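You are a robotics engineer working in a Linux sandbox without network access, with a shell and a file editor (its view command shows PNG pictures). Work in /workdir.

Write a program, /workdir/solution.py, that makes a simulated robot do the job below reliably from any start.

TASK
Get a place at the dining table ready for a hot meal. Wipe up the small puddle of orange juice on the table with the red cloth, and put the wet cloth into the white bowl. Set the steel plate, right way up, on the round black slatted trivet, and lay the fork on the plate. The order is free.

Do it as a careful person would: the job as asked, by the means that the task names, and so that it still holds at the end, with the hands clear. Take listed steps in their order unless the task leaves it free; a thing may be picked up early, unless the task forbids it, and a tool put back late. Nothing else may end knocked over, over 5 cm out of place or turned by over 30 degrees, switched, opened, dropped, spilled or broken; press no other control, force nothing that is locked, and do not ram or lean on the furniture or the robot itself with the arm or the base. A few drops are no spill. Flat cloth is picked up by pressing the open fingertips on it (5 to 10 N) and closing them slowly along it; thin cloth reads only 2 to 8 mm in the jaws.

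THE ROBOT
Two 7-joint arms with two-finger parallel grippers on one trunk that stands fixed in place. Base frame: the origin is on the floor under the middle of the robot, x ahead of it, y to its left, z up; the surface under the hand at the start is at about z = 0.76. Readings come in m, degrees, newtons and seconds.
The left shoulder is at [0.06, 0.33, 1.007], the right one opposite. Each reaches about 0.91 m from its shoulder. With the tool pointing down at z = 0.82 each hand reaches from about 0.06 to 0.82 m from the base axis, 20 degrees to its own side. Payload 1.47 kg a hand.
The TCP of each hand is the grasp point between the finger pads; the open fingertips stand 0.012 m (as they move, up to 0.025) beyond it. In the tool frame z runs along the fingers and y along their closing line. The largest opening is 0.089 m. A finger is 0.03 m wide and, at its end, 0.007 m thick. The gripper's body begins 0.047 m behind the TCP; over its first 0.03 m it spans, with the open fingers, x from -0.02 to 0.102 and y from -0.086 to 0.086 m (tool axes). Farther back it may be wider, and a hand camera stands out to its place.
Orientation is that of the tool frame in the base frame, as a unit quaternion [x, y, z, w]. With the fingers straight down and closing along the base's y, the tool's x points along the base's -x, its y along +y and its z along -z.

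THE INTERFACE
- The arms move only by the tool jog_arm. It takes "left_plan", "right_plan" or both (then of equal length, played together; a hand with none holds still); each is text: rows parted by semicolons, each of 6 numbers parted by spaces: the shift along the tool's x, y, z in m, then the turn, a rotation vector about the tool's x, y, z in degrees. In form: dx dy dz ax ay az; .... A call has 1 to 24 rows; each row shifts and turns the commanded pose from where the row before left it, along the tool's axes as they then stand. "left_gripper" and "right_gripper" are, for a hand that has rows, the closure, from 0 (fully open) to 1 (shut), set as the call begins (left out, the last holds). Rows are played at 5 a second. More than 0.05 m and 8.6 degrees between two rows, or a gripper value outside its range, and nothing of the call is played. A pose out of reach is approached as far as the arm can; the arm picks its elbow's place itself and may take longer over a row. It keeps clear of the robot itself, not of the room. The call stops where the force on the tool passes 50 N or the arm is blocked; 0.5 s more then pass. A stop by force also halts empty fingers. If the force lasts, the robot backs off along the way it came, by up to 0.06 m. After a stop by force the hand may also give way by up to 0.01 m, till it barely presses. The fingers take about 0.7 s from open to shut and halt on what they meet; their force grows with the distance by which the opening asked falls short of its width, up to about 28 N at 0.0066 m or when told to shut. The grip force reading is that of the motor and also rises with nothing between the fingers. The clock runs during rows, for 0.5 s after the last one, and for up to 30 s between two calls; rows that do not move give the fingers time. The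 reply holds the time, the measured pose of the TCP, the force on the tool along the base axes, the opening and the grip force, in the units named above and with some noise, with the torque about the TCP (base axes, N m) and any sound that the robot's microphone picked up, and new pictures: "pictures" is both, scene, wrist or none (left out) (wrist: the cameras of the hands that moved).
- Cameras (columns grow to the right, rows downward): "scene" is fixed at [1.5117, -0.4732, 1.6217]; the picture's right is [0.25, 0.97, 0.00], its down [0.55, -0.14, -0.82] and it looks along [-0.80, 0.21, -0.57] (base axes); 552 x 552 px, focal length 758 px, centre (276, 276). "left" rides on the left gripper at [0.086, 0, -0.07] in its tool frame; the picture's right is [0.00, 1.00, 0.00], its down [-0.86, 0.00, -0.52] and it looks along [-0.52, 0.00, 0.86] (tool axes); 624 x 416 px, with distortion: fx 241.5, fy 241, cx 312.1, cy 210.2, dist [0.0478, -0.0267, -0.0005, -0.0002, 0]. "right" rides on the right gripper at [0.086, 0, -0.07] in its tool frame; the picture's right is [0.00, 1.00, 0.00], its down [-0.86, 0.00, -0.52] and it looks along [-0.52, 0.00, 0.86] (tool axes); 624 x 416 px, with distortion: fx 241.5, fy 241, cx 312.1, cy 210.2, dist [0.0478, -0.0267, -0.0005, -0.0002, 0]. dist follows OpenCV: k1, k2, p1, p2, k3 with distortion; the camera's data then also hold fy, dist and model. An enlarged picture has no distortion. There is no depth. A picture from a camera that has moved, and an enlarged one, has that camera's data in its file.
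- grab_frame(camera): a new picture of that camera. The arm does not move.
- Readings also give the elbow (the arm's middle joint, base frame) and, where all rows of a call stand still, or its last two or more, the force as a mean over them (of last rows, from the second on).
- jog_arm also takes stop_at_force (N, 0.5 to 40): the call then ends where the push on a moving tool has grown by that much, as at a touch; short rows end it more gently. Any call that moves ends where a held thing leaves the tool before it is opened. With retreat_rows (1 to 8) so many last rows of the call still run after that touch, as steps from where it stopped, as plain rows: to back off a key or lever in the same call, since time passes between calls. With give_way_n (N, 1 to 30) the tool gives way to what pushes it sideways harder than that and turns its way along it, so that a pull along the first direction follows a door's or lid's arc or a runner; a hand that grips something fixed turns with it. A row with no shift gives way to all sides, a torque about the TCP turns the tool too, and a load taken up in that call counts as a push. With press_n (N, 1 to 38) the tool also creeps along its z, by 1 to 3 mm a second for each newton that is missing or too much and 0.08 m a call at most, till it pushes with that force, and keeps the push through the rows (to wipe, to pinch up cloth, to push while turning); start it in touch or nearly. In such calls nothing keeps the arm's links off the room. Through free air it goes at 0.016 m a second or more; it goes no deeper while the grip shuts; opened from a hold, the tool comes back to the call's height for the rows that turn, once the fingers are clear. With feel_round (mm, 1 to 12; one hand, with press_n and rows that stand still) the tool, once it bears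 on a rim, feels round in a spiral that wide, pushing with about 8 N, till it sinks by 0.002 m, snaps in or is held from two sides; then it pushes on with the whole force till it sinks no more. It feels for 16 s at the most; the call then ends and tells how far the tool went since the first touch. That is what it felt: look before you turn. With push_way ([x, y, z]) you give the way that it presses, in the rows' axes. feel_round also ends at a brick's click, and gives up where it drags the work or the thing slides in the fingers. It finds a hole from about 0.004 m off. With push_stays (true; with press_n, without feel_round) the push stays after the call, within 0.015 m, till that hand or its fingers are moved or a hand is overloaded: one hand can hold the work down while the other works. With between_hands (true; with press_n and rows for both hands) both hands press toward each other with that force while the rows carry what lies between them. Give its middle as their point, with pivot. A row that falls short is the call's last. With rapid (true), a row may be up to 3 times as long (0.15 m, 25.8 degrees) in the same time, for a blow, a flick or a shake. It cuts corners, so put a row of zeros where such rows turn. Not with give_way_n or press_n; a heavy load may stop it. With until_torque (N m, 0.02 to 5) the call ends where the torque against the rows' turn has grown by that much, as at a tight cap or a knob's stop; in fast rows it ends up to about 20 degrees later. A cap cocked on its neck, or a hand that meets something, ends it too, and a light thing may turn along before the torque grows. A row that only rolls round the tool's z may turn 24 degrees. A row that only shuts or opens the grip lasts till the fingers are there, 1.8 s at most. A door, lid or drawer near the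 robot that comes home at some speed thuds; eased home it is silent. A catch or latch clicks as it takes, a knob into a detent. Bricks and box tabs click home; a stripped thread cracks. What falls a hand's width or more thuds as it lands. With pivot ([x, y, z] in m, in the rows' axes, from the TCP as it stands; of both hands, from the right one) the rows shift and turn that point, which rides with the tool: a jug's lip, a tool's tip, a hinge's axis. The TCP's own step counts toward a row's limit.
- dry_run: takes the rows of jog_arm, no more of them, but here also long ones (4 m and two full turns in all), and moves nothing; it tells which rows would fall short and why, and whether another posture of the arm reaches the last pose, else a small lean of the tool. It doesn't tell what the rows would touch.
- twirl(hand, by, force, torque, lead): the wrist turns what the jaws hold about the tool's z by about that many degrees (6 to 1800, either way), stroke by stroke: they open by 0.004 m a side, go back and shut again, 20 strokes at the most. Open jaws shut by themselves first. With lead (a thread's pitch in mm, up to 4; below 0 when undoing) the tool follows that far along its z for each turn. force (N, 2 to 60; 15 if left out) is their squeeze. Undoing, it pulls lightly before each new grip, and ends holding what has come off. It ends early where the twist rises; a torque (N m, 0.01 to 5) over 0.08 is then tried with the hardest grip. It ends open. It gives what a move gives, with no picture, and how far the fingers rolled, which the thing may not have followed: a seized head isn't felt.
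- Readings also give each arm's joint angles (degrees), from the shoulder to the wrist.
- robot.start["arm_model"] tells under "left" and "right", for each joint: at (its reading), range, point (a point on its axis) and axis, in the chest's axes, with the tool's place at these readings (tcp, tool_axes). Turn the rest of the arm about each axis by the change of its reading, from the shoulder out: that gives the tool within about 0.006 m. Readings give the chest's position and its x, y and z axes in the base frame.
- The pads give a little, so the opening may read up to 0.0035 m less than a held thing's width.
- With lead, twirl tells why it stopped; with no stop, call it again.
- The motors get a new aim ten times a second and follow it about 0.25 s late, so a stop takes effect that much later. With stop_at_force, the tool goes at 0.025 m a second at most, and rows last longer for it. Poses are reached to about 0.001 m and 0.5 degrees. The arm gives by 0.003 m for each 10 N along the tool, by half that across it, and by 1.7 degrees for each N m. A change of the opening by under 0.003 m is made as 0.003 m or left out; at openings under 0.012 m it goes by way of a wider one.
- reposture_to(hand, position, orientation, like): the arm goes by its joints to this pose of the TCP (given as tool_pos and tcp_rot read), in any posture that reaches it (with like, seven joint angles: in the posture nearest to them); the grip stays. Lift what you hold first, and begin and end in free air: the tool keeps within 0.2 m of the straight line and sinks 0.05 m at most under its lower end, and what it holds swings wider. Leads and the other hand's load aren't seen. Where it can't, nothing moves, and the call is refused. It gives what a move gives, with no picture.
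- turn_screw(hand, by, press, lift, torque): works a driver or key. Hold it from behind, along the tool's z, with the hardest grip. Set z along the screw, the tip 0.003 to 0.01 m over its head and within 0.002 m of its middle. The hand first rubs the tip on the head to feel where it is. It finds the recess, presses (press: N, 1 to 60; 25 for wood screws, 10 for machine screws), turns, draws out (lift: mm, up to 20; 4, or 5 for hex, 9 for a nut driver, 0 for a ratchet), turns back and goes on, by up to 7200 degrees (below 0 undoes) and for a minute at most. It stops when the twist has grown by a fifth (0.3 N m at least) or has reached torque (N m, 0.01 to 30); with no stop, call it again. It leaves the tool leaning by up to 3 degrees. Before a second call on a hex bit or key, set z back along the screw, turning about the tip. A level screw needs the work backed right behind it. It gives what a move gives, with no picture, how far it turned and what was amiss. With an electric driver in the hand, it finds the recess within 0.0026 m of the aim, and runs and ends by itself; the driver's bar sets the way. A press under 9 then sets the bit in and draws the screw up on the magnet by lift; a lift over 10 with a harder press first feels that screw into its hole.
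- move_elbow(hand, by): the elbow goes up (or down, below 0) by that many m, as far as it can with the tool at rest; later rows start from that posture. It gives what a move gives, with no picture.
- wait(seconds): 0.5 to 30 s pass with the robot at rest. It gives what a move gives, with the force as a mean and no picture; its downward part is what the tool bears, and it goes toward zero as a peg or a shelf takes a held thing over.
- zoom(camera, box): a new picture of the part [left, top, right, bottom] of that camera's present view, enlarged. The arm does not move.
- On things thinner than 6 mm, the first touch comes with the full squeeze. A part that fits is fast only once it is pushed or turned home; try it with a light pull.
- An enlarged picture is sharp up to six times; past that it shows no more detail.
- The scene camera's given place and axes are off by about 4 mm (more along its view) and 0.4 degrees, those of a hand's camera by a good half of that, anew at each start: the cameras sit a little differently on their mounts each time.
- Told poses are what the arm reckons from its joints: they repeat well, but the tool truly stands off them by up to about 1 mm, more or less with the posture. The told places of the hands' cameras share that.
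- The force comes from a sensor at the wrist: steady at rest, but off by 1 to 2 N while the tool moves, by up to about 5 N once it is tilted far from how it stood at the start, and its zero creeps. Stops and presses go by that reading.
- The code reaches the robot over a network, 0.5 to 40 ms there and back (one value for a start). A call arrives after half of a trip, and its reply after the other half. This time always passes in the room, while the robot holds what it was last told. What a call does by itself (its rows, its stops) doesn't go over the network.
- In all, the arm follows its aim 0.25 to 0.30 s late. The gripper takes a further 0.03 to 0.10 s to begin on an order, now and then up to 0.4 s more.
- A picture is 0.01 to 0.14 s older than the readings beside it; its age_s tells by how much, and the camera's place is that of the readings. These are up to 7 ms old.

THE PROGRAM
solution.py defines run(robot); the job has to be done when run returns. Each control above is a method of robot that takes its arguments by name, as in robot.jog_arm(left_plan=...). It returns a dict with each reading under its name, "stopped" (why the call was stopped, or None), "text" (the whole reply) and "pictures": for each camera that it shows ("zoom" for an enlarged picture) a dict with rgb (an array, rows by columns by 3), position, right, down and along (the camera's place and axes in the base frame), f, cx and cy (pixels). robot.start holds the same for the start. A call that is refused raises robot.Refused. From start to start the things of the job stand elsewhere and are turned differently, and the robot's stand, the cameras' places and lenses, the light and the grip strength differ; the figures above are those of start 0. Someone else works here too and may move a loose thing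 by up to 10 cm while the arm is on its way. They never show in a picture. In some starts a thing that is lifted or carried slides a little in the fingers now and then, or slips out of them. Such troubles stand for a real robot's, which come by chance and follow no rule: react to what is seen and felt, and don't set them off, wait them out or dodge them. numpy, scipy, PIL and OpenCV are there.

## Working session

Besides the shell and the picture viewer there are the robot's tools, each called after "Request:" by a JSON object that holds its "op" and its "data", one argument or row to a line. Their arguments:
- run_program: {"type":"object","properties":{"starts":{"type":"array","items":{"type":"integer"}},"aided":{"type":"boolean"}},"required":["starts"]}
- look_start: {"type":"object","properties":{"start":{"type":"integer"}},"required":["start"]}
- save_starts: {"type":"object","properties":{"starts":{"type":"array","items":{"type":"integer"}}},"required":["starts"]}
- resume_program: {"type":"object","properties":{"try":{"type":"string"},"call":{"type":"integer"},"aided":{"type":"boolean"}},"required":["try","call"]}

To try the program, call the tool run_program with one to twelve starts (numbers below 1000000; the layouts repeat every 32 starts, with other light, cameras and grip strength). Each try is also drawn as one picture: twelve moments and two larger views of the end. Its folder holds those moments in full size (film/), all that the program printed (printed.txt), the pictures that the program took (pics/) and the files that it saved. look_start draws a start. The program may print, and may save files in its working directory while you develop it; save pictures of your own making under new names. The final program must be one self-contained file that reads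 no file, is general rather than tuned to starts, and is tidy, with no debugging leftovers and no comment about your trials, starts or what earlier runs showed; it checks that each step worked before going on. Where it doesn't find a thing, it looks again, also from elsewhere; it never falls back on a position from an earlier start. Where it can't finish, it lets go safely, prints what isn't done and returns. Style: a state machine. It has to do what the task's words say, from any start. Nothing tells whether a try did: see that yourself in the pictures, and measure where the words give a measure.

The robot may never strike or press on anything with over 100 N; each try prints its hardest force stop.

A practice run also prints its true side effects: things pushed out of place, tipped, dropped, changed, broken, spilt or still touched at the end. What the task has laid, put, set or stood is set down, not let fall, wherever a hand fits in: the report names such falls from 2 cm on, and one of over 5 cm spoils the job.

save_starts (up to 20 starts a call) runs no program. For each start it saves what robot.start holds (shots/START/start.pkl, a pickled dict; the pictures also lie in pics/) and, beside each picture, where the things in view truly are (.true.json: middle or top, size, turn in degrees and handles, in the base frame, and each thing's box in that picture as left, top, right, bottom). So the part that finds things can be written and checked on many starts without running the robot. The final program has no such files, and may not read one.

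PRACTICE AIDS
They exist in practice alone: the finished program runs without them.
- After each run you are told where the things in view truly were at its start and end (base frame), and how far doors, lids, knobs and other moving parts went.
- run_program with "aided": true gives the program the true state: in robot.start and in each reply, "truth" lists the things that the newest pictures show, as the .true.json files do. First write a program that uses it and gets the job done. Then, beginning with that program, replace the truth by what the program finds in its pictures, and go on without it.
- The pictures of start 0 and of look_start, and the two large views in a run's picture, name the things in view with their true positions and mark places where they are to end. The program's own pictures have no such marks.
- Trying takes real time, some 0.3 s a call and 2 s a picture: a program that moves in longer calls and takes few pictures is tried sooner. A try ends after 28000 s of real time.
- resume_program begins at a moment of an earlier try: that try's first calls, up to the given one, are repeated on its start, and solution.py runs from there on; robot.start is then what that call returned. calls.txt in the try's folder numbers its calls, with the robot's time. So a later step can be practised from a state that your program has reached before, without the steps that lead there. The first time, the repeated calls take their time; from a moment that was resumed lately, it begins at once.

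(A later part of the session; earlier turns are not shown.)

```bash
cd /workdir && wc -l src/*.py && cat src/a_head.py src/b_vision.py
```

```text
  202 src/a_head.py
  247 src/b_vision.py
   67 src/c_outline.py
   88 src/d_fork.py
  208 src/e_robot.py
  207 src/f_scene.py
  219 src/g_plan.py
  273 src/h_job.py
   22 src/z_debug.py
 1533 total
"""Get a place at the dining table ready for a hot meal.

The steel plate goes on the trivet and the fork on the plate; the puddle is wiped up with
the red cloth, which then goes into the bowl.  A state machine runs these steps.  Each step
looks just before it acts and again afterwards, and is repeated if it has not worked.
Lengths are in metres, in the robot's base frame; angles are in degrees unless noted.
"""
import copy
from collections import Counter, namedtuple
from contextlib import suppress
from itertools import product

import cv2
import numpy as np
from scipy import ndimage, signal
from scipy.spatial.transform import Rotation as Rot

UP = np.array([0.0, 0.0, 1.0])
SIDES = ("right", "left")
TABLE = 0.76
WORK_AREA = ((0.15, -0.80), (1.15, 0.50))
FULL_OPENING = 0.0887
EMPTY_GRIP = 0.0015
TRAVEL_HEIGHT = TABLE + 0.30                # above the chair backs
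SHOULDER_DIP = {"right": 85, "left": 60}    # the left upper arm has a chair back to clear

Round = namedtuple("Round", "name radius height")
PLATE = Round("plate", 0.115, 0.026)
TRIVET = Round("trivet", 0.090, 0.017)
BOWL = Round("bowl", 0.074, 0.067)
PLATE_FOOT = 0.072
FORK_LENGTH = 0.195


class StepFailed(Exception):
    """A step cannot go on from here; the state machine decides what comes next."""


# ---------------------------------------------------------------- geometry

def unit(v):
    v = np.asarray(v, float)
    return v / np.linalg.norm(v)


def at(xy, z):
    return np.array([xy[0], xy[1], z], float)


def heading(angle):
    """The level unit vector at this angle from the base's x."""
    return np.array([np.cos(np.radians(angle)), np.sin(np.radians(angle)), 0.0])


def bearing(v):
    return np.degrees(np.arctan2(v[1], v[0]))


def gap(a, b):
    """Distance between two points as seen from above."""
    return float(np.hypot(a[0] - b[0], a[1] - b[1]))


def turn(axis, angle):
    return Rot.from_rotvec(unit(axis) * np.radians(angle)).as_matrix()


def turned(pose, pivot, rotation):
    p, R = pose
    return pivot + rotation @ (p - pivot), rotation @ R


def moved(pose, by):
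    return pose[0] + by, pose[1]


def tool_axes(along, camera_side):
    """The tool frame whose fingers point `along`, with the camera toward `camera_side`."""
    z = unit(along)
    x = unit(camera_side - z * (z @ camera_side))
    return np.column_stack([x, np.cross(z, x), z])


def between(start, end, step, turn_step):
    """Evenly spaced poses that lead from one pose (left out) to another."""
    (p0, R0), (p1, R1) = start, end
    swing = Rot.from_matrix(R0.T @ R1).as_rotvec()
    n = int(np.ceil(max(np.linalg.norm(p1 - p0) / step,
                        np.degrees(np.linalg.norm(swing)) / turn_step, 1.0)))
    return [(p0 + (p1 - p0) * i / n, R0 @ Rot.from_rotvec(swing * i / n).as_matrix())
            for i in range(1, n + 1)]


# ---------------------------------------------------------------- the robot's shape

def tip_reach(opening):
    """How far the fingertips stand beyond the TCP; they swing on a 55 mm link."""
    return float(np.sqrt(0.055 ** 2 - (opening / 2 - 0.0089) ** 2)) - 0.030


def finger_balls(opening):
    """The fingers as balls (x, y, z, radius) in the tool frame."""
    y, tip = opening / 2, tip_reach(opening)
    return np.array([(x, s * (y + 0.005), tip - back, 0.009)
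                     for s in (-1, 1) for x in (-0.008, 0.008)
                     for back in (0.008, 0.020, 0.032, 0.044)])


def gripper_balls(opening):
    """Finger links and housing as balls in the tool frame."""
    y, tip = opening / 2, tip_reach(opening)
    links = [(x, s * (y + out), tip - back, r) for s in (-1, 1) for x in (-0.008, 0.008)
             for out, back, r in ((0.014, 0.046, 0.014), (0.022, 0.060, 0.015),
                                  (0.034, 0.074, 0.016))]
    return np.array(links + [(0, -0.025, -0.088, 0.043), (0, 0.025, -0.088, 0.043),
                             (-0.015, 0, -0.12, 0.05)])


CAMERA_BALLS = np.array([(0.090, 0, -0.076, 0.028), (0.06, 0, -0.11, 0.02)])
CAMERA_PLACE = np.array([0.086, 0.0, -0.07])


def placed(balls, p, R):
    return np.column_stack([p + balls[:, :3] @ R.T, balls[:, 3]])


class Kinematics:
    """One arm's joint model, in the base frame; joint angles are in radians."""

    def __init__(self, start, side):
        model = start["arm_model"][side]
        origin, chest = np.array(start["chest position"]), np.array(start["chest axes"])
        self.zero = np.radians(model["at"])
        self.low, self.high = np.radians(model["range"]).T
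        self.points = origin + np.array(model["point"]) @ chest
        self.axes = np.array([unit(a) for a in np.array(model["axis"]) @ chest])
        self.tcp = origin + np.array(model["tcp"]) @ chest
        self.tool = Rot.from_matrix((np.array(model["tool_axes"]) @ chest).T).as_matrix()
        self.shoulder = self.points[0]
        self.cross = np.array([np.cross(np.eye(3), a) for a in self.axes])

    def forward(self, q):
        """TCP position and axes, and each joint's point and axis."""
        d = (q - self.zero)[:, None, None]
        turns = np.eye(3) + np.sin(d) * self.cross + (1 - np.cos(d)) * (self.cross @ self.cross)
        R, t = np.eye(3), np.zeros(3)
        points, axes = np.empty((7, 3)), np.empty((7, 3))
        for i in range(7):
            points[i], axes[i] = R @ self.points[i] + t, R @ self.axes[i]
            R = R @ turns[i]
            t = points[i] - R @ self.points[i]
        return R @ self.tcp + t, R @ self.tool, points, axes

    def solve(self, p, R, q, steps=25):
        """The posture near q that reaches the pose, or None."""
        for _ in range(steps):
            p0, R0, points, axes = self.forward(q)
            error = np.r_[p - p0, 0.3 * Rot.from_matrix(R @ R0.T).as_rotvec()]
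            size = np.linalg.norm(error)
            if size < 5e-4:
                return q
            J = np.vstack([np.cross(axes, p0 - points).T, 0.3 * axes.T])
            step = J.T @ np.linalg.solve(J @ J.T + (1e-5 + 0.02 * size) * np.eye(6), error)
            q = q + step * min(1.0, 0.5 / np.abs(step).max())
        return None

    def margin(self, q):
        """Degrees left to the nearest joint limit, or to a stretched elbow."""
        return np.degrees(min((q - self.low).min(), (self.high - q).min(), q[3] - 0.5))

    def posture(self, p, R):
        """An elbow-up posture for the pose that is clear of the joint limits, or None."""
        wrist = p - 0.2 * R[:, 2] - self.shoulder
        reach = np.hypot(wrist[0], wrist[1])
        if np.linalg.norm(wrist) > 0.74:
            return None
        q = np.array([np.arctan2(wrist[1], wrist[0]) * self.axes[0][2], 2.2 * reach - 0.75,
                      0.0, 2.9 - 2.5 * reach, 0.0, 1.0, 0.0])
        _, R0, _, axes = self.forward(q)
        roll = Rot.from_matrix(R @ R0.T).as_quat(canonical=True)
        q[6] = 2 * np.arctan2(roll[:3] @ axes[6], roll[3])
        q = self.solve(p, R, q, steps=40)
        if q is None:
            return None
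        q = (q + np.pi) % (2 * np.pi) - np.pi
        return q if self.margin(q) > 10 else None

    def link_balls(self, q):
        """The arm from the wrist back to the shoulder as balls in the base frame."""
        _, R, points, _ = self.forward(q)
        chain = [points[6], points[6] - 0.097 * R[:, 2], points[5], points[3], self.shoulder]
        return np.array([(*(a + (b - a) * t), 0.058) for a, b in zip(chain, chain[1:])
                         for t in np.linspace(0, 1, 2 + int(np.linalg.norm(b - a) / 0.07))])

    def stand_balls(self):
        return np.array([(*(self.shoulder - UP * drop), 0.07) for drop in (0, 0.08, 0.16, 0.24)])


    def balls(self, q, opening, with_camera=True):
        p, R = self.forward(q)[:2]
        hand = [finger_balls(opening), gripper_balls(opening)] + [CAMERA_BALLS] * with_camera
        return np.vstack([placed(np.vstack(hand), p, R), self.link_balls(q), self.stand_balls()])

# ---------------------------------------------------------------- pictures

class View:
    """A picture with its camera's data and the parts of the robot that may hide things."""

    def __init__(self, picture, camera, robot_balls):
        self.data, self.camera = picture, camera
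        self.balls, self.discs = robot_balls, []
        self.position = np.array(picture["position"], float)
        self.axes = np.array([picture["right"], picture["down"], picture["along"]], float)
        self.rgb = np.asarray(picture["rgb"])[..., :3].astype(np.float32)
        points = Grid(*WORK_AREA, 0.008).points(TABLE)
        colours = self.sample(points)[self.sees(points)]
        if len(colours) < 30:
            colours = self.rgb.reshape(-1, 3)
        level = colours.min(axis=1)
        self.rgb /= np.median(colours[level >= np.percentile(level, 60)], axis=0) + 1e-3

    def project(self, points):
        """Pixel coordinates; points behind or far beside the camera come out negative."""
        c = self.data
        local = (np.asarray(points, float) - self.position) @ self.axes.T
        depth = np.maximum(local[..., 2], 1e-6)
        x, y = local[..., 0] / depth, local[..., 1] / depth
        outside = x * x + y * y > 2.6
        x, y = np.where(outside, 0.0, x), np.where(outside, 0.0, y)
        if c.get("dist") is not None:
            k1, k2, p1, p2, k3 = c["dist"]
            r2 = x * x + y * y
            gain = 1 + r2 * (k1 + r2 * (k2 + r2 * k3))
            x, y = (x * gain + 2 * p1 * x * y + p2 * (r2 + 2 * x * x),
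                    y * gain + 2 * p2 * x * y + p1 * (r2 + 2 * y * y))
        pixels = np.stack([c["cx"] + c["f"] * x, c["cy"] + c.get("fy", c["f"]) * y], axis=-1)
        return np.where(outside[..., None], -100.0, pixels)

    def sees(self, points):
        """Which points lie in the picture, with no part of the robot in front of them."""
        pixels = self.project(points)
        size = np.array(self.rgb.shape[1::-1])
        seen = ((pixels > 2) & (pixels < size - 2)).all(axis=-1)
        rays = np.asarray(points, float) - self.position
        lengths = np.linalg.norm(rays, axis=-1)
        for ball in self.balls:
            to_ball = ball[:3] - self.position
            tangent = to_ball @ to_ball - (1.08 * ball[3]) ** 2
            if tangent > 0:
                along = rays @ to_ball / lengths
                seen &= (along < np.sqrt(tangent)) | (along > lengths)
        for centre, radius in self.discs:
            crossing = self.position + rays * (centre[2] - self.position[2]) / rays[..., 2:]
            seen &= np.linalg.norm(crossing - centre, axis=-1) > radius
        return seen

    def past(self, centre, radius):
        """The same view, minding that a level disc hides what is behind it."""
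        view = copy.copy(self)
        view.discs = self.discs + [(centre, radius)]
        return view

    def sample(self, points, blur=0.0):
        """Colours at a 2-D array of points, scaled so that the table top is about 1."""
        rgb = cv2.GaussianBlur(self.rgb, (0, 0), blur) if blur > 0.5 else self.rgb
        pixels = (self.project(points) - 0.5).astype(np.float32)
        return cv2.remap(rgb, pixels[..., 0], pixels[..., 1], cv2.INTER_LINEAR,
                         borderMode=cv2.BORDER_REPLICATE)

    def edges(self, blur):
        """The picture's slopes of brightness, as two channels."""
        level = cv2.GaussianBlur(np.log(self.rgb.mean(axis=-1) + 0.1), (0, 0), blur)
        return np.dstack(np.gradient(level)[::-1]) * blur

    def pixel_size(self, point):
        return float(np.linalg.norm(point - self.position)) / self.data["f"]

    def from_above(self, grid, z):
        """The picture laid out on a level plane: its colours, and which cells are seen."""
        points = grid.points(z)
        middle = points[grid.shape[0] // 2, grid.shape[1] // 2]
        rgb = self.sample(points, 0.4 * grid.cell / self.pixel_size(middle))
        coarse = self.sees(points[::3, ::3]).astype(np.uint8)
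        seen = cv2.resize(coarse, grid.shape[::-1], interpolation=cv2.INTER_NEAREST)
        return rgb, cv2.erode(seen, np.ones((3, 3), np.uint8)) > 0


class Grid:
    """Square cells over a part of the table; rows run along x and columns along y."""

    def __init__(self, low, high, cell):
        self.low, self.cell = np.array(low, float), cell
        self.shape = tuple(int(n) for n in np.ceil((np.array(high) - self.low) / cell))

    @classmethod
    def around(cls, point, reach, cell):
        return cls(np.array(point[:2]) - reach, np.array(point[:2]) + reach, cell)

    def place(self, cells):
        return self.low + np.asarray(cells) * self.cell

    def cells(self, points):
        cells = np.round((np.asarray(points)[:, :2] - self.low) / self.cell).astype(int)
        return np.clip(cells, 0, np.array(self.shape) - 1)

    def mask(self, points):
        mask = np.zeros(self.shape, bool)
        mask[tuple(self.cells(points).T)] = True
        return mask

    def points(self, z):
        xy = self.place(np.moveaxis(np.indices(self.shape), 0, -1))
        return np.dstack([xy, np.full(self.shape, z)])

    def distance(self, point):
        return np.linalg.norm(self.points(0.0)[..., :2] - point[:2], axis=-1)

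    def disc(self, radius):
        n = 2 * max(1, int(round(radius / self.cell))) + 1
        return cv2.getStructuringElement(cv2.MORPH_ELLIPSE, (n, n))

    def grow(self, mask, by):
        return cv2.dilate(mask.astype(np.uint8), self.disc(by)) > 0

    def shrink(self, mask, by):
        return cv2.erode(mask.astype(np.uint8), self.disc(by)) > 0


def is_table(rgb):
    level = rgb.mean(axis=-1)
    return (level > 0.55) & (np.ptp(rgb, axis=-1) < 0.17 * level)


def is_red(rgb):
    r, g, b = np.moveaxis(rgb, -1, 0)
    return (r > 1.55 * g + 0.02) & (r > 1.55 * b + 0.02) & (g - b < 0.3 * (r - b))


def is_orange(rgb):
    r, g, b = np.moveaxis(rgb, -1, 0)
    return (r > 0.6) & (r - b > 0.2 * r) & (g - b > 0.25 * (r - b)) & (g - b < 0.75 * (r - b))


def patches(mask, grid, least_area):
    """The connected parts of a mask that are at least this large, each as a mask."""
    count, labels, stats, _ = cv2.connectedComponentsWithStats(mask.astype(np.uint8))
    return [labels == i for i in range(1, count)
            if stats[i, cv2.CC_STAT_AREA] * grid.cell ** 2 >= least_area]


def share(mask, within):
    return float((mask & within).sum()) / max(int(within.sum()), 1)


# ---------------------------------------------------------------- finding round things

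def summed(image, kernel):
    return signal.fftconvolve(image, kernel, mode="same")


def rim_evidence(rgb, seen, radius, cell):
    """For each cell: how much of a circle round it is an edge, and how much of it is seen."""
    level = cv2.GaussianBlur(np.log(rgb.mean(axis=-1) + 0.1), (0, 0), 0.8)
    slope = np.gradient(level, axis=0) + 1j * np.gradient(level, axis=1)
    edges = seen * slope ** 2 / (np.abs(slope) ** 2 + 0.02 ** 2)
    n = int(radius / cell) + 3
    spokes = np.add.outer(np.arange(-n, n + 1), 1j * np.arange(-n, n + 1))
    ring = np.exp(-0.5 * (np.abs(spokes) - radius / cell) ** 2)
    ring /= ring.sum()
    match = summed(edges, ring * np.exp(-2j * np.angle(spokes))).real
    return match, summed(seen.astype(float), ring)


def face_evidence(rgb, seen, thing, grid):
    """For each cell: how well the disc round it has the thing's shade."""
    level = rgb.mean(axis=-1)
    if thing is TRIVET:
        fits = (level < 0.55) & ~is_red(rgb)
    else:
        fits = (level > (0.6 if thing is BOWL else 0.36)) | is_red(rgb)
    disc = grid.disc(0.9 * thing.radius).astype(float)
    return summed(1.0 * (fits & seen), disc) / (summed(1.0 * seen, disc) + 0.02 * disc.sum())


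def find_round(views, thing, lift=0.0, others=(), near=None, reach=0.14):
    """Where the views agree on a rim of the thing's size and height: (its centre, a score)."""
    z = TABLE + lift + thing.height
    grid = Grid(*WORK_AREA, 0.003) if near is None else Grid.around(near, reach + 0.13, 0.003)
    votes, weight = np.zeros(grid.shape), np.full(grid.shape, 0.3)
    for view in views:
        rgb, seen = view.from_above(grid, z)
        match, visible = rim_evidence(rgb, seen, thing.radius, grid.cell)
        vote = match * np.clip(face_evidence(rgb, seen, thing, grid) / 0.7, 0, 1)
        votes += 0.8 * ndimage.maximum_filter(vote, size=5) + 0.2 * vote
        weight += visible
    score = votes / weight
    for centre, radius in others:
        score[grid.distance(centre) < radius + 0.3 * thing.radius] = 0
    if near is not None:
        score[grid.distance(near) > reach] = 0
    best = np.unravel_index(np.argmax(score), grid.shape)
    return at(grid.place(best), z), float(score[best])


# ---------------------------------------------------------------- finding cloth and puddle

Patch = namedtuple("Patch", "centre points area")


def as_patch(mask, grid):
    points = grid.place(np.argwhere(mask))
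    return Patch(points.mean(axis=0), points, len(points) * grid.cell ** 2)


def find_cloth(view, grid):
    """The largest red patch that lies on the table, or None."""
    rgb, seen = view.from_above(grid, TABLE + 0.012)
    red = grid.shrink(grid.grow(is_red(rgb) & seen, 0.005), 0.005)
    table, found = is_table(rgb), []
    for mask in patches(red, grid, 0.003):
        border = grid.grow(mask, 0.035) & ~grid.grow(mask, 0.015)
        if share(table, border & seen) > 0.5 and share(seen, border) > 0.35:
            found.append((as_patch(mask, grid), share(seen, border)))
    return max(found, key=lambda f: f[0].area, default=None)


def find_juice(view, grid, least_area):
    """The smooth orange patches that have bare table round them."""
    rgb, seen = view.from_above(grid, TABLE)
    orange = is_orange(rgb) & seen
    table, found = is_table(rgb), []
    for mask in patches(grid.shrink(grid.grow(orange, 0.006), 0.006), grid, least_area):
        mask = ndimage.binary_fill_holes(mask)
        patch = as_patch(mask, grid)
        border = grid.grow(mask, 0.025) & ~grid.grow(mask, 0.010) & seen
        smooth = share(rgb[..., 0] > 0.6, mask) > 0.95
        if patch.area < 0.008 and smooth and share(table, border) > 0.7:
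            found.append(patch)
    return found



def find_puddle(views):
    """The patch of juice that most views show, two at least; or None."""
    grid = Grid(*WORK_AREA, 0.002)
    found = [find_juice(view, grid, 0.0005) for view in views]
    rated = [(sum(any(gap(patch.centre, other.centre) < 0.03 for other in each) for each in found),
              patch.area, patch) for patch in sum(found, [])]
    return max((r for r in rated if r[0] >= 2), key=lambda r: r[:2], default=[None])[-1]
```

```bash
cd /workdir && cat src/c_outline.py src/d_fork.py src/e_robot.py
```

```text
# ---------------------------------------------------------------- fitting outlines

def outline_match(view, slopes, outlines):
    """For chains of points: how well each link lies along an edge of the picture."""
    pixels = view.project(outlines) - 0.5
    middles = (0.5 * (pixels[:, 1:] + pixels[:, :-1])).astype(np.float32)
    links = np.diff(pixels[..., 0] + 1j * pixels[..., 1], axis=1)
    slope = cv2.remap(slopes, middles[..., 0], middles[..., 1], cv2.INTER_LINEAR)
    slope = (slope[..., 0] + 1j * slope[..., 1]) * np.conj(links) / (np.abs(links) + 1e-9)
    return -(slope ** 2).real / (np.abs(slope) ** 2 + 0.03 ** 2)


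def fit_outline(views, outline, trials, jitter):
    """Starting from trial parameters, those at which `outline` best meets edges, and a score."""
    random = np.random.default_rng(0)
    for blur in (0.0025, 0.0018, 0.0012, 0.0008):
        outlines = outline(trials)
        votes, weight = np.zeros(len(trials)), 0.1
        for view in views:
            seen = view.sees(outlines[0])
            seen = (seen[1:] & seen[:-1]) / (len(seen) - 1.0)
            slopes = view.edges(max(0.8, blur / view.pixel_size(outlines[0, 0])))
            votes += outline_match(view, slopes, outlines) @ seen
            weight += seen.sum()
        order = np.argsort(-votes)
        best, score = trials[order[0]], votes[order[0]] / weight
        trials = np.repeat(trials[order[:20]], 50, axis=0)
        trials[1:] += jitter * random.normal(size=trials[1:].shape)
        jitter = 0.5 * jitter
    return best, float(score)


def scattered(middle, spread, count):
    """Trial parameters round the middle ones, which come first."""
    offsets = np.random.default_rng(0).uniform(-1, 1, (count - 1, len(middle)))
    return np.vstack([middle, middle + spread * offsets])


def circle(radius, slope=(0.0, 0.0)):
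    points = radius * np.array([heading(angle) for angle in range(0, 361, 5)])
    points[:, 2] = points[:, :2] @ slope
    return points


def fit_rim(views, centre, rim, rise=0.0):
    """The rim's centre, within `rise` of the given height; the hands' cameras are preferred."""
    close = [v for v in views if v.camera in SIDES and v.sees(centre + rim).mean() > 0.55]
    spread = np.array([0.014, 0.014, rise])
    return fit_outline(close if len(close) > (rise > 0) else views,
                       lambda centres: centres[:, None] + rim,
                       scattered(centre, spread, 2000), spread / 7)[0]


def fit_held_plate(views, centre, out):
    """The centre that a held plate would have if it were level, and how far its far side hangs."""
    rim = circle(PLATE.radius)
    beyond = PLATE.radius - rim @ out

    def outlines(trials):
        tilt = np.radians(trials[:, 3:])[..., None]
        return trials[:, None, :3] + rim + beyond[:, None] * ((1 - np.cos(tilt)) * out - np.sin(tilt) * UP)

    trials = scattered(np.r_[centre, 8.0], np.array([0.03, 0.03, 0.003, 20.0]), 8000)
    best, score = fit_outline(views, outlines, trials, np.array([0.003, 0.003, 0.001, 1.5]))
    return best[:3], best[3], score


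# ---------------------------------------------------------------- finding the fork

# The point under its middle, where its tines point, and how far it is rolled onto its side.
Fork = namedtuple("Fork", "centre angle roll")


def find_sticks(view):
    """The centres of straight, narrow things on the bare table about as long as the fork."""
    fine, grid = Grid(*WORK_AREA, 0.0015), Grid(*WORK_AREA, 0.003)
    rgb, seen = view.from_above(fine, TABLE + 0.006)
    ground = cv2.medianBlur(np.clip(rgb * 180, 0, 255).astype(np.uint8), 37) / 180.0
    contrast = np.abs(rgb - ground).max(axis=-1) / (ground.mean(axis=-1) + 0.05)
    usable = seen & is_table(ground)
    odd = usable * np.clip((contrast - 0.04) / 0.10, 0, 1)
    odd, usable = (cv2.resize(m.astype(np.float32), grid.shape[::-1], interpolation=cv2.INTER_AREA)
                   for m in (odd, usable))
    clutter = np.maximum(odd, 0.5 * (1 - usable))
    x, y = (np.indices((91, 91)) - 45) * grid.cell
    score = np.zeros(grid.shape)
    for c, s, _ in map(heading, range(0, 180, 5)):
        along, across = np.abs(c * x + s * y), np.abs(c * y - s * x)
        body = (along < FORK_LENGTH / 2) * np.clip((0.0065 - across) / 0.003, 0, 1)
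        halo = (along < 0.125) & (across < 0.030) & ((across > 0.018) | (along > 0.105))
        score = np.maximum(score, summed(odd, body / body.sum())
                           - summed(clutter, halo / halo.sum()))
    found = []
    while score.max() > 0.35 and len(found) < 3:
        found.append(at(grid.place(np.unravel_index(np.argmax(score), grid.shape)), TABLE))
        score[grid.distance(found[-1]) < 0.1] = 0
    return found


def fork_points(poses, along, across):
    """Points of the fork's face, for an array of poses (x, y, z, angle, roll)."""
    half = FORK_LENGTH / 2
    bend = np.interp(along, (-half, 0.015, 0.045, 0.065, half), (-0.004, 0.001, -0.005, -0.002, 0.012))
    section = (across + 1j * bend) * np.exp(1j * np.radians(poses[:, 4:]))
    flat = (along + 1j * section.real) * np.exp(1j * np.radians(poses[:, 3:4]))
    return poses[:, None, :3] + np.dstack([flat.real, flat.imag, 0.008 + section.imag])


def fork_outlines(poses):
    half = FORK_LENGTH / 2
    along = np.r_[np.linspace(half, 0.004 - half, 24), -half]
    width = np.interp(along, (-half, -0.092, -0.04, 0.012, 0.020, 0.040),
                      (0.002, 0.0055, 0.0045, 0.0025, 0.004, 0.011))
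    return fork_points(poses, np.r_[along, along[::-1]], np.r_[width, -width[::-1]])


def tine_evidence(view, pose):
    """How clearly evenly spaced tines show where a fork in this pose would have them."""
    along, across = np.meshgrid(np.arange(0.03, 0.12, 0.0005), np.arange(-0.035, 0.035, 0.0005))
    points = fork_points(pose[None], along.ravel(), across.ravel()).reshape(*along.shape, 3)
    level = np.log(view.sample(points).mean(axis=-1) + 0.1)
    level = ndimage.gaussian_filter(level, (1.2, 1.5)) - ndimage.gaussian_filter(level, (5, 1.5))
    level /= np.sqrt(ndimage.uniform_filter(level ** 2, (14, 1)) + 0.03 ** 2)
    best = 0.0
    for pitch in (13, 14, 15):
        a, b, c = level[:-2 * pitch], level[pitch:-pitch], level[2 * pitch:]
        alike = np.minimum(ndimage.uniform_filter(a * b, (2 * pitch, 1)),
                           ndimage.uniform_filter(a * c, (2 * pitch, 1)))
        best = max(best, ndimage.uniform_filter1d(alike.max(axis=0), 40).max())
    return float(best)


def refit_fork(view, pose):
    """The best fitting pose near the given one, and its score."""
    jitter = np.array([0.002, 0.002, 0.0, 1.0, 0.0])
    return fit_outline([view], fork_outlines, scattered(pose, 10 * jitter, 4000), jitter)


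def fork_fits(view, near, reach, roll):
    trials = scattered(np.r_[near, 0.0, roll], np.array([reach, reach, 0.0, 180.0, 0.0]), 30000)
    rough, _ = fit_outline([view], fork_outlines, trials, np.array([0.004, 0.004, 0.0, 2.0, 0.0]))
    return max((refit_fork(view, rough + (0, 0, 0, flip, 0)) for flip in (0, 180)), key=lambda fit: fit[1])


def fit_fork(view, near, reach):
    """The fork within `reach` of a point in a close view, told by its tines; or None."""
    for roll in (0, 95, -95):
        pose, score = fork_fits(view, near, reach, roll)
        tines = tine_evidence(view, pose)
        debug("fit", view.camera, pose, score, tines)
        if score > 0.3 and tines > 0.45:
            return Fork(pose[:3], *pose[3:])
    return None

# ---------------------------------------------------------------- moving and looking

class Hand:
    """One arm with its gripper and camera."""

    def __init__(self, rig, side):
        self.rig, self.side = rig, side
        self.model = Kinematics(rig.robot.start, side)
        sign = np.sign(self.model.shoulder[1])
        inward = heading(-42 * sign)
        self.parked = at((0.43, 0.38 * sign), TABLE + 0.43), tool_axes(0.84 * inward - UP, inward)
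        self.parked_balls = self.model.balls(self.model.posture(*self.parked), 0.015)

    def reading(self, name):
        return self.rig.readings[f"{self.side}_{name}"]

    @property
    def pose(self):
        return np.array(self.reading("tool_pos")), Rot.from_quat(self.reading("tcp_rot")).as_matrix()

    @property
    def joints(self):
        return np.radians(self.reading("joint angles"))

    @property
    def opening(self):
        return float(self.reading("gripper_width"))

    def outward(self, point):
        """The level direction from this arm's shoulder to a point."""
        return unit(at(point[:2] - self.model.shoulder[:2], 0.0))

    def leaning(self, point, lean):
        """Fingers down but leaning away from the shoulder, with the camera on the far side."""
        out, lean = self.outward(point), np.radians(lean)
        return tool_axes(out * np.sin(lean) - UP * np.cos(lean), out)

    def posture(self, p, R):
        q = self.model.posture(p, R)
        return q if q is not None and self.allows(q) else None

    def allows(self, q):
        return self.model.margin(q) > 6 and np.degrees(q[1]) < SHOULDER_DIP[self.side]

    def follow(self, poses, q):
        """The postures in which the arm would pass through the poses from q, or None."""
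        postures, last = [], self.model.forward(q)[:2]
        for pose in poses:
            for p, R in between(last, pose, 0.05, 15):
                q = self.model.solve(p, R, q)
                if q is None or not self.allows(q):
                    return None
                postures.append(q)
            last = pose
        return postures

    def jog(self, rows, opening=None, **options):
        """Play rows; returns why they were stopped, or None."""
        if opening is not None:
            options[f"{self.side}_gripper"] = float(np.clip(1 - opening / FULL_OPENING, 0, 1))
        for i in range(0, len(rows), 24):
            plan = "; ".join(" ".join(f"{v:.5f}" for v in row) for row in rows[i:i + 24])
            stopped = self.rig.call("jog_arm", **{f"{self.side}_plan": plan}, **options)["stopped"]
            if stopped:
                return stopped
        return None

    def rows(self, poses, step):
        rows, last = [], self.pose
        for pose in poses:
            for p, R in between(last, pose, step, min(8.0, 300 * step)):
                swing = Rot.from_matrix(last[1].T @ R).as_rotvec(degrees=True)
                rows.append(np.r_[last[1].T @ (p - last[0]), swing])
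                last = p, R
        return rows

    def go(self, *poses, step=0.035, opening=None, **options):
        """Move through the poses in straight lines; the last one has to be reached."""
        stopped = self.jog(self.rows(poses, step), opening, **options)
        if stopped:
            raise StepFailed(f"the {self.side} arm was {stopped}")
        (p, R), (goal, goal_axes) = self.pose, poses[-1]
        miss = np.linalg.norm(p - goal) + 0.1 * Rot.from_matrix(R.T @ goal_axes).magnitude()
        if miss > (0.04 if "press_n" in options else 0.015):
            raise StepFailed(f"the {self.side} arm fell short of its aim")

    def feel(self, *poses, force, step=0.005, opening=None):
        """Move slowly through the poses until the push reaches `force`; True if it did."""
        stopped = self.jog(self.rows(poses, step), opening, stop_at_force=force)
        if stopped and "as much as was asked" not in stopped:
            raise StepFailed(f"the {self.side} arm was {stopped}")
        return bool(stopped)

    def shift(self, by, **options):
        p, R = self.pose
        self.go((p + by, R), **options)

    def grip(self, opening, rows=3):
        self.jog([np.zeros(6)] * rows, opening)

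    def aloft(self, p, R):
        """A pose at travelling height from which the arm can go straight to the given one."""
        for back in np.arange(0.0, 0.25, 0.04):
            high = at(p - back * self.outward(p), max(p[2], TRAVEL_HEIGHT))
            q = self.posture(high, R)
            if q is not None and self.follow([(p, R)], q):
                return high, q
        return None, None

    def rise(self):
        p, R = self.pose
        if p[2] < TRAVEL_HEIGHT - 0.01:
            high, _ = self.aloft(p, R)
            high = at(p - 0.1 * self.outward(p), TRAVEL_HEIGHT) if high is None else high
            first = at(p + 0.1 * (high - p), max(p[2], TABLE + 0.13))
            self.jog(self.rows([(first, R), (high, R)], 0.035))

    def fly(self, p, R, opening):
        """Take the empty hand to a pose well above the table, from wherever it is."""
        here, axes = self.pose
        near = gap(here, p) < 0.15 and Rot.from_matrix(axes.T @ R).magnitude() < 0.7
        if not (near and here[2] > TABLE + 0.11 and self.follow([(p, R)], self.joints)):
            high, q = self.aloft(p, R)
            if high is None:
                raise StepFailed(f"the {self.side} arm has no way to its aim")
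            self.rise()
            reply = self.rig.call("reposture_to", hand=self.side, position=high.tolist(),
                                  orientation=Rot.from_matrix(R).as_quat().tolist(),
                                  like=np.degrees(q).tolist())
            if reply["stopped"]:
                raise StepFailed(f"the {self.side} arm was {reply['stopped']}")
        self.go((p, R), opening=opening)

    def park(self):
        """Wait high on the arm's own side, with the camera on the table."""
        if np.linalg.norm(self.pose[0] - self.parked[0]) > 0.01:
            self.fly(*self.parked, opening=0.015)

    def travel(self, p, R, opening=None):
        """Go to a pose over the table, once the other hand is out of the way."""
        self.rig.other(self).park()
        self.fly(p, R, opening)

    def viewpoint(self, target, distance):
        """A pose whose camera looks as steeply as it can at a point, clear of the fingers."""
        for lean in (14, 5, 24, -5, 34, -15, 44, 54):
            R = self.leaning(target, lean)
            p = target - distance * (R @ unit([-0.26, 0.0, 0.97])) - R @ CAMERA_PLACE
            q = self.posture(p, R)
            if q is not None and self.model.margin(q) > 25 and self.aloft(p, R)[0] is not None:
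                return p, R
        return None


class Rig:
    """The robot: its two hands, its cameras and its newest readings."""

    def __init__(self, robot):
        self.robot = robot
        self.readings = dict(robot.start)
        self.hands = {side: Hand(self, side) for side in SIDES}

    def call(self, name, **arguments):
        try:
            reply = getattr(self.robot, name)(**arguments)
        except self.robot.Refused as refusal:
            raise StepFailed(f"{name} was refused: {refusal}") from refusal
        self.readings.update(reply)
        return reply

    def other(self, hand):
        return self.hands[SIDES[1 - SIDES.index(hand.side)]]

    def park(self):
        for hand in self.hands.values():
            hand.park()

    def view(self, picture, camera):
        balls = [hand.model.balls(hand.joints, hand.opening, with_camera=side != camera)
                 for side, hand in self.hands.items()]
        return View(picture, camera, np.vstack(balls))

    def look(self, camera):
        return self.view(self.call("grab_frame", camera=camera)["pictures"][camera], camera)

    def look_all(self):
        return [self.look(camera) for camera in (*SIDES, "scene")]

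    def look_closely(self, point, distance):
        """A view from right above a point by the nearer hand that can take one, or None."""
        for hand in sorted(self.hands.values(), key=lambda h: gap(h.model.shoulder, point)):
            pose = hand.viewpoint(point, distance)
            if pose is not None:
                hand.travel(*pose)
                return self.look(hand.side)
        return None

    def zoom(self, wide, point, reach):
        """An enlarged picture of what lies within `reach` of a point of the wide view."""
        half = max(reach / wide.pixel_size(point), 45.0)
        size = np.array(wide.rgb.shape[1::-1])
        half = min(half, size.min() / 2 - 1)
        middle = np.clip(wide.project(point), half, size - half)
        box = [int(v) for v in (*(middle - half), *(middle + half))]
        reply = self.call("zoom", camera=wide.camera, box=box)
        return self.view(reply["pictures"]["zoom"], wide.camera)
```

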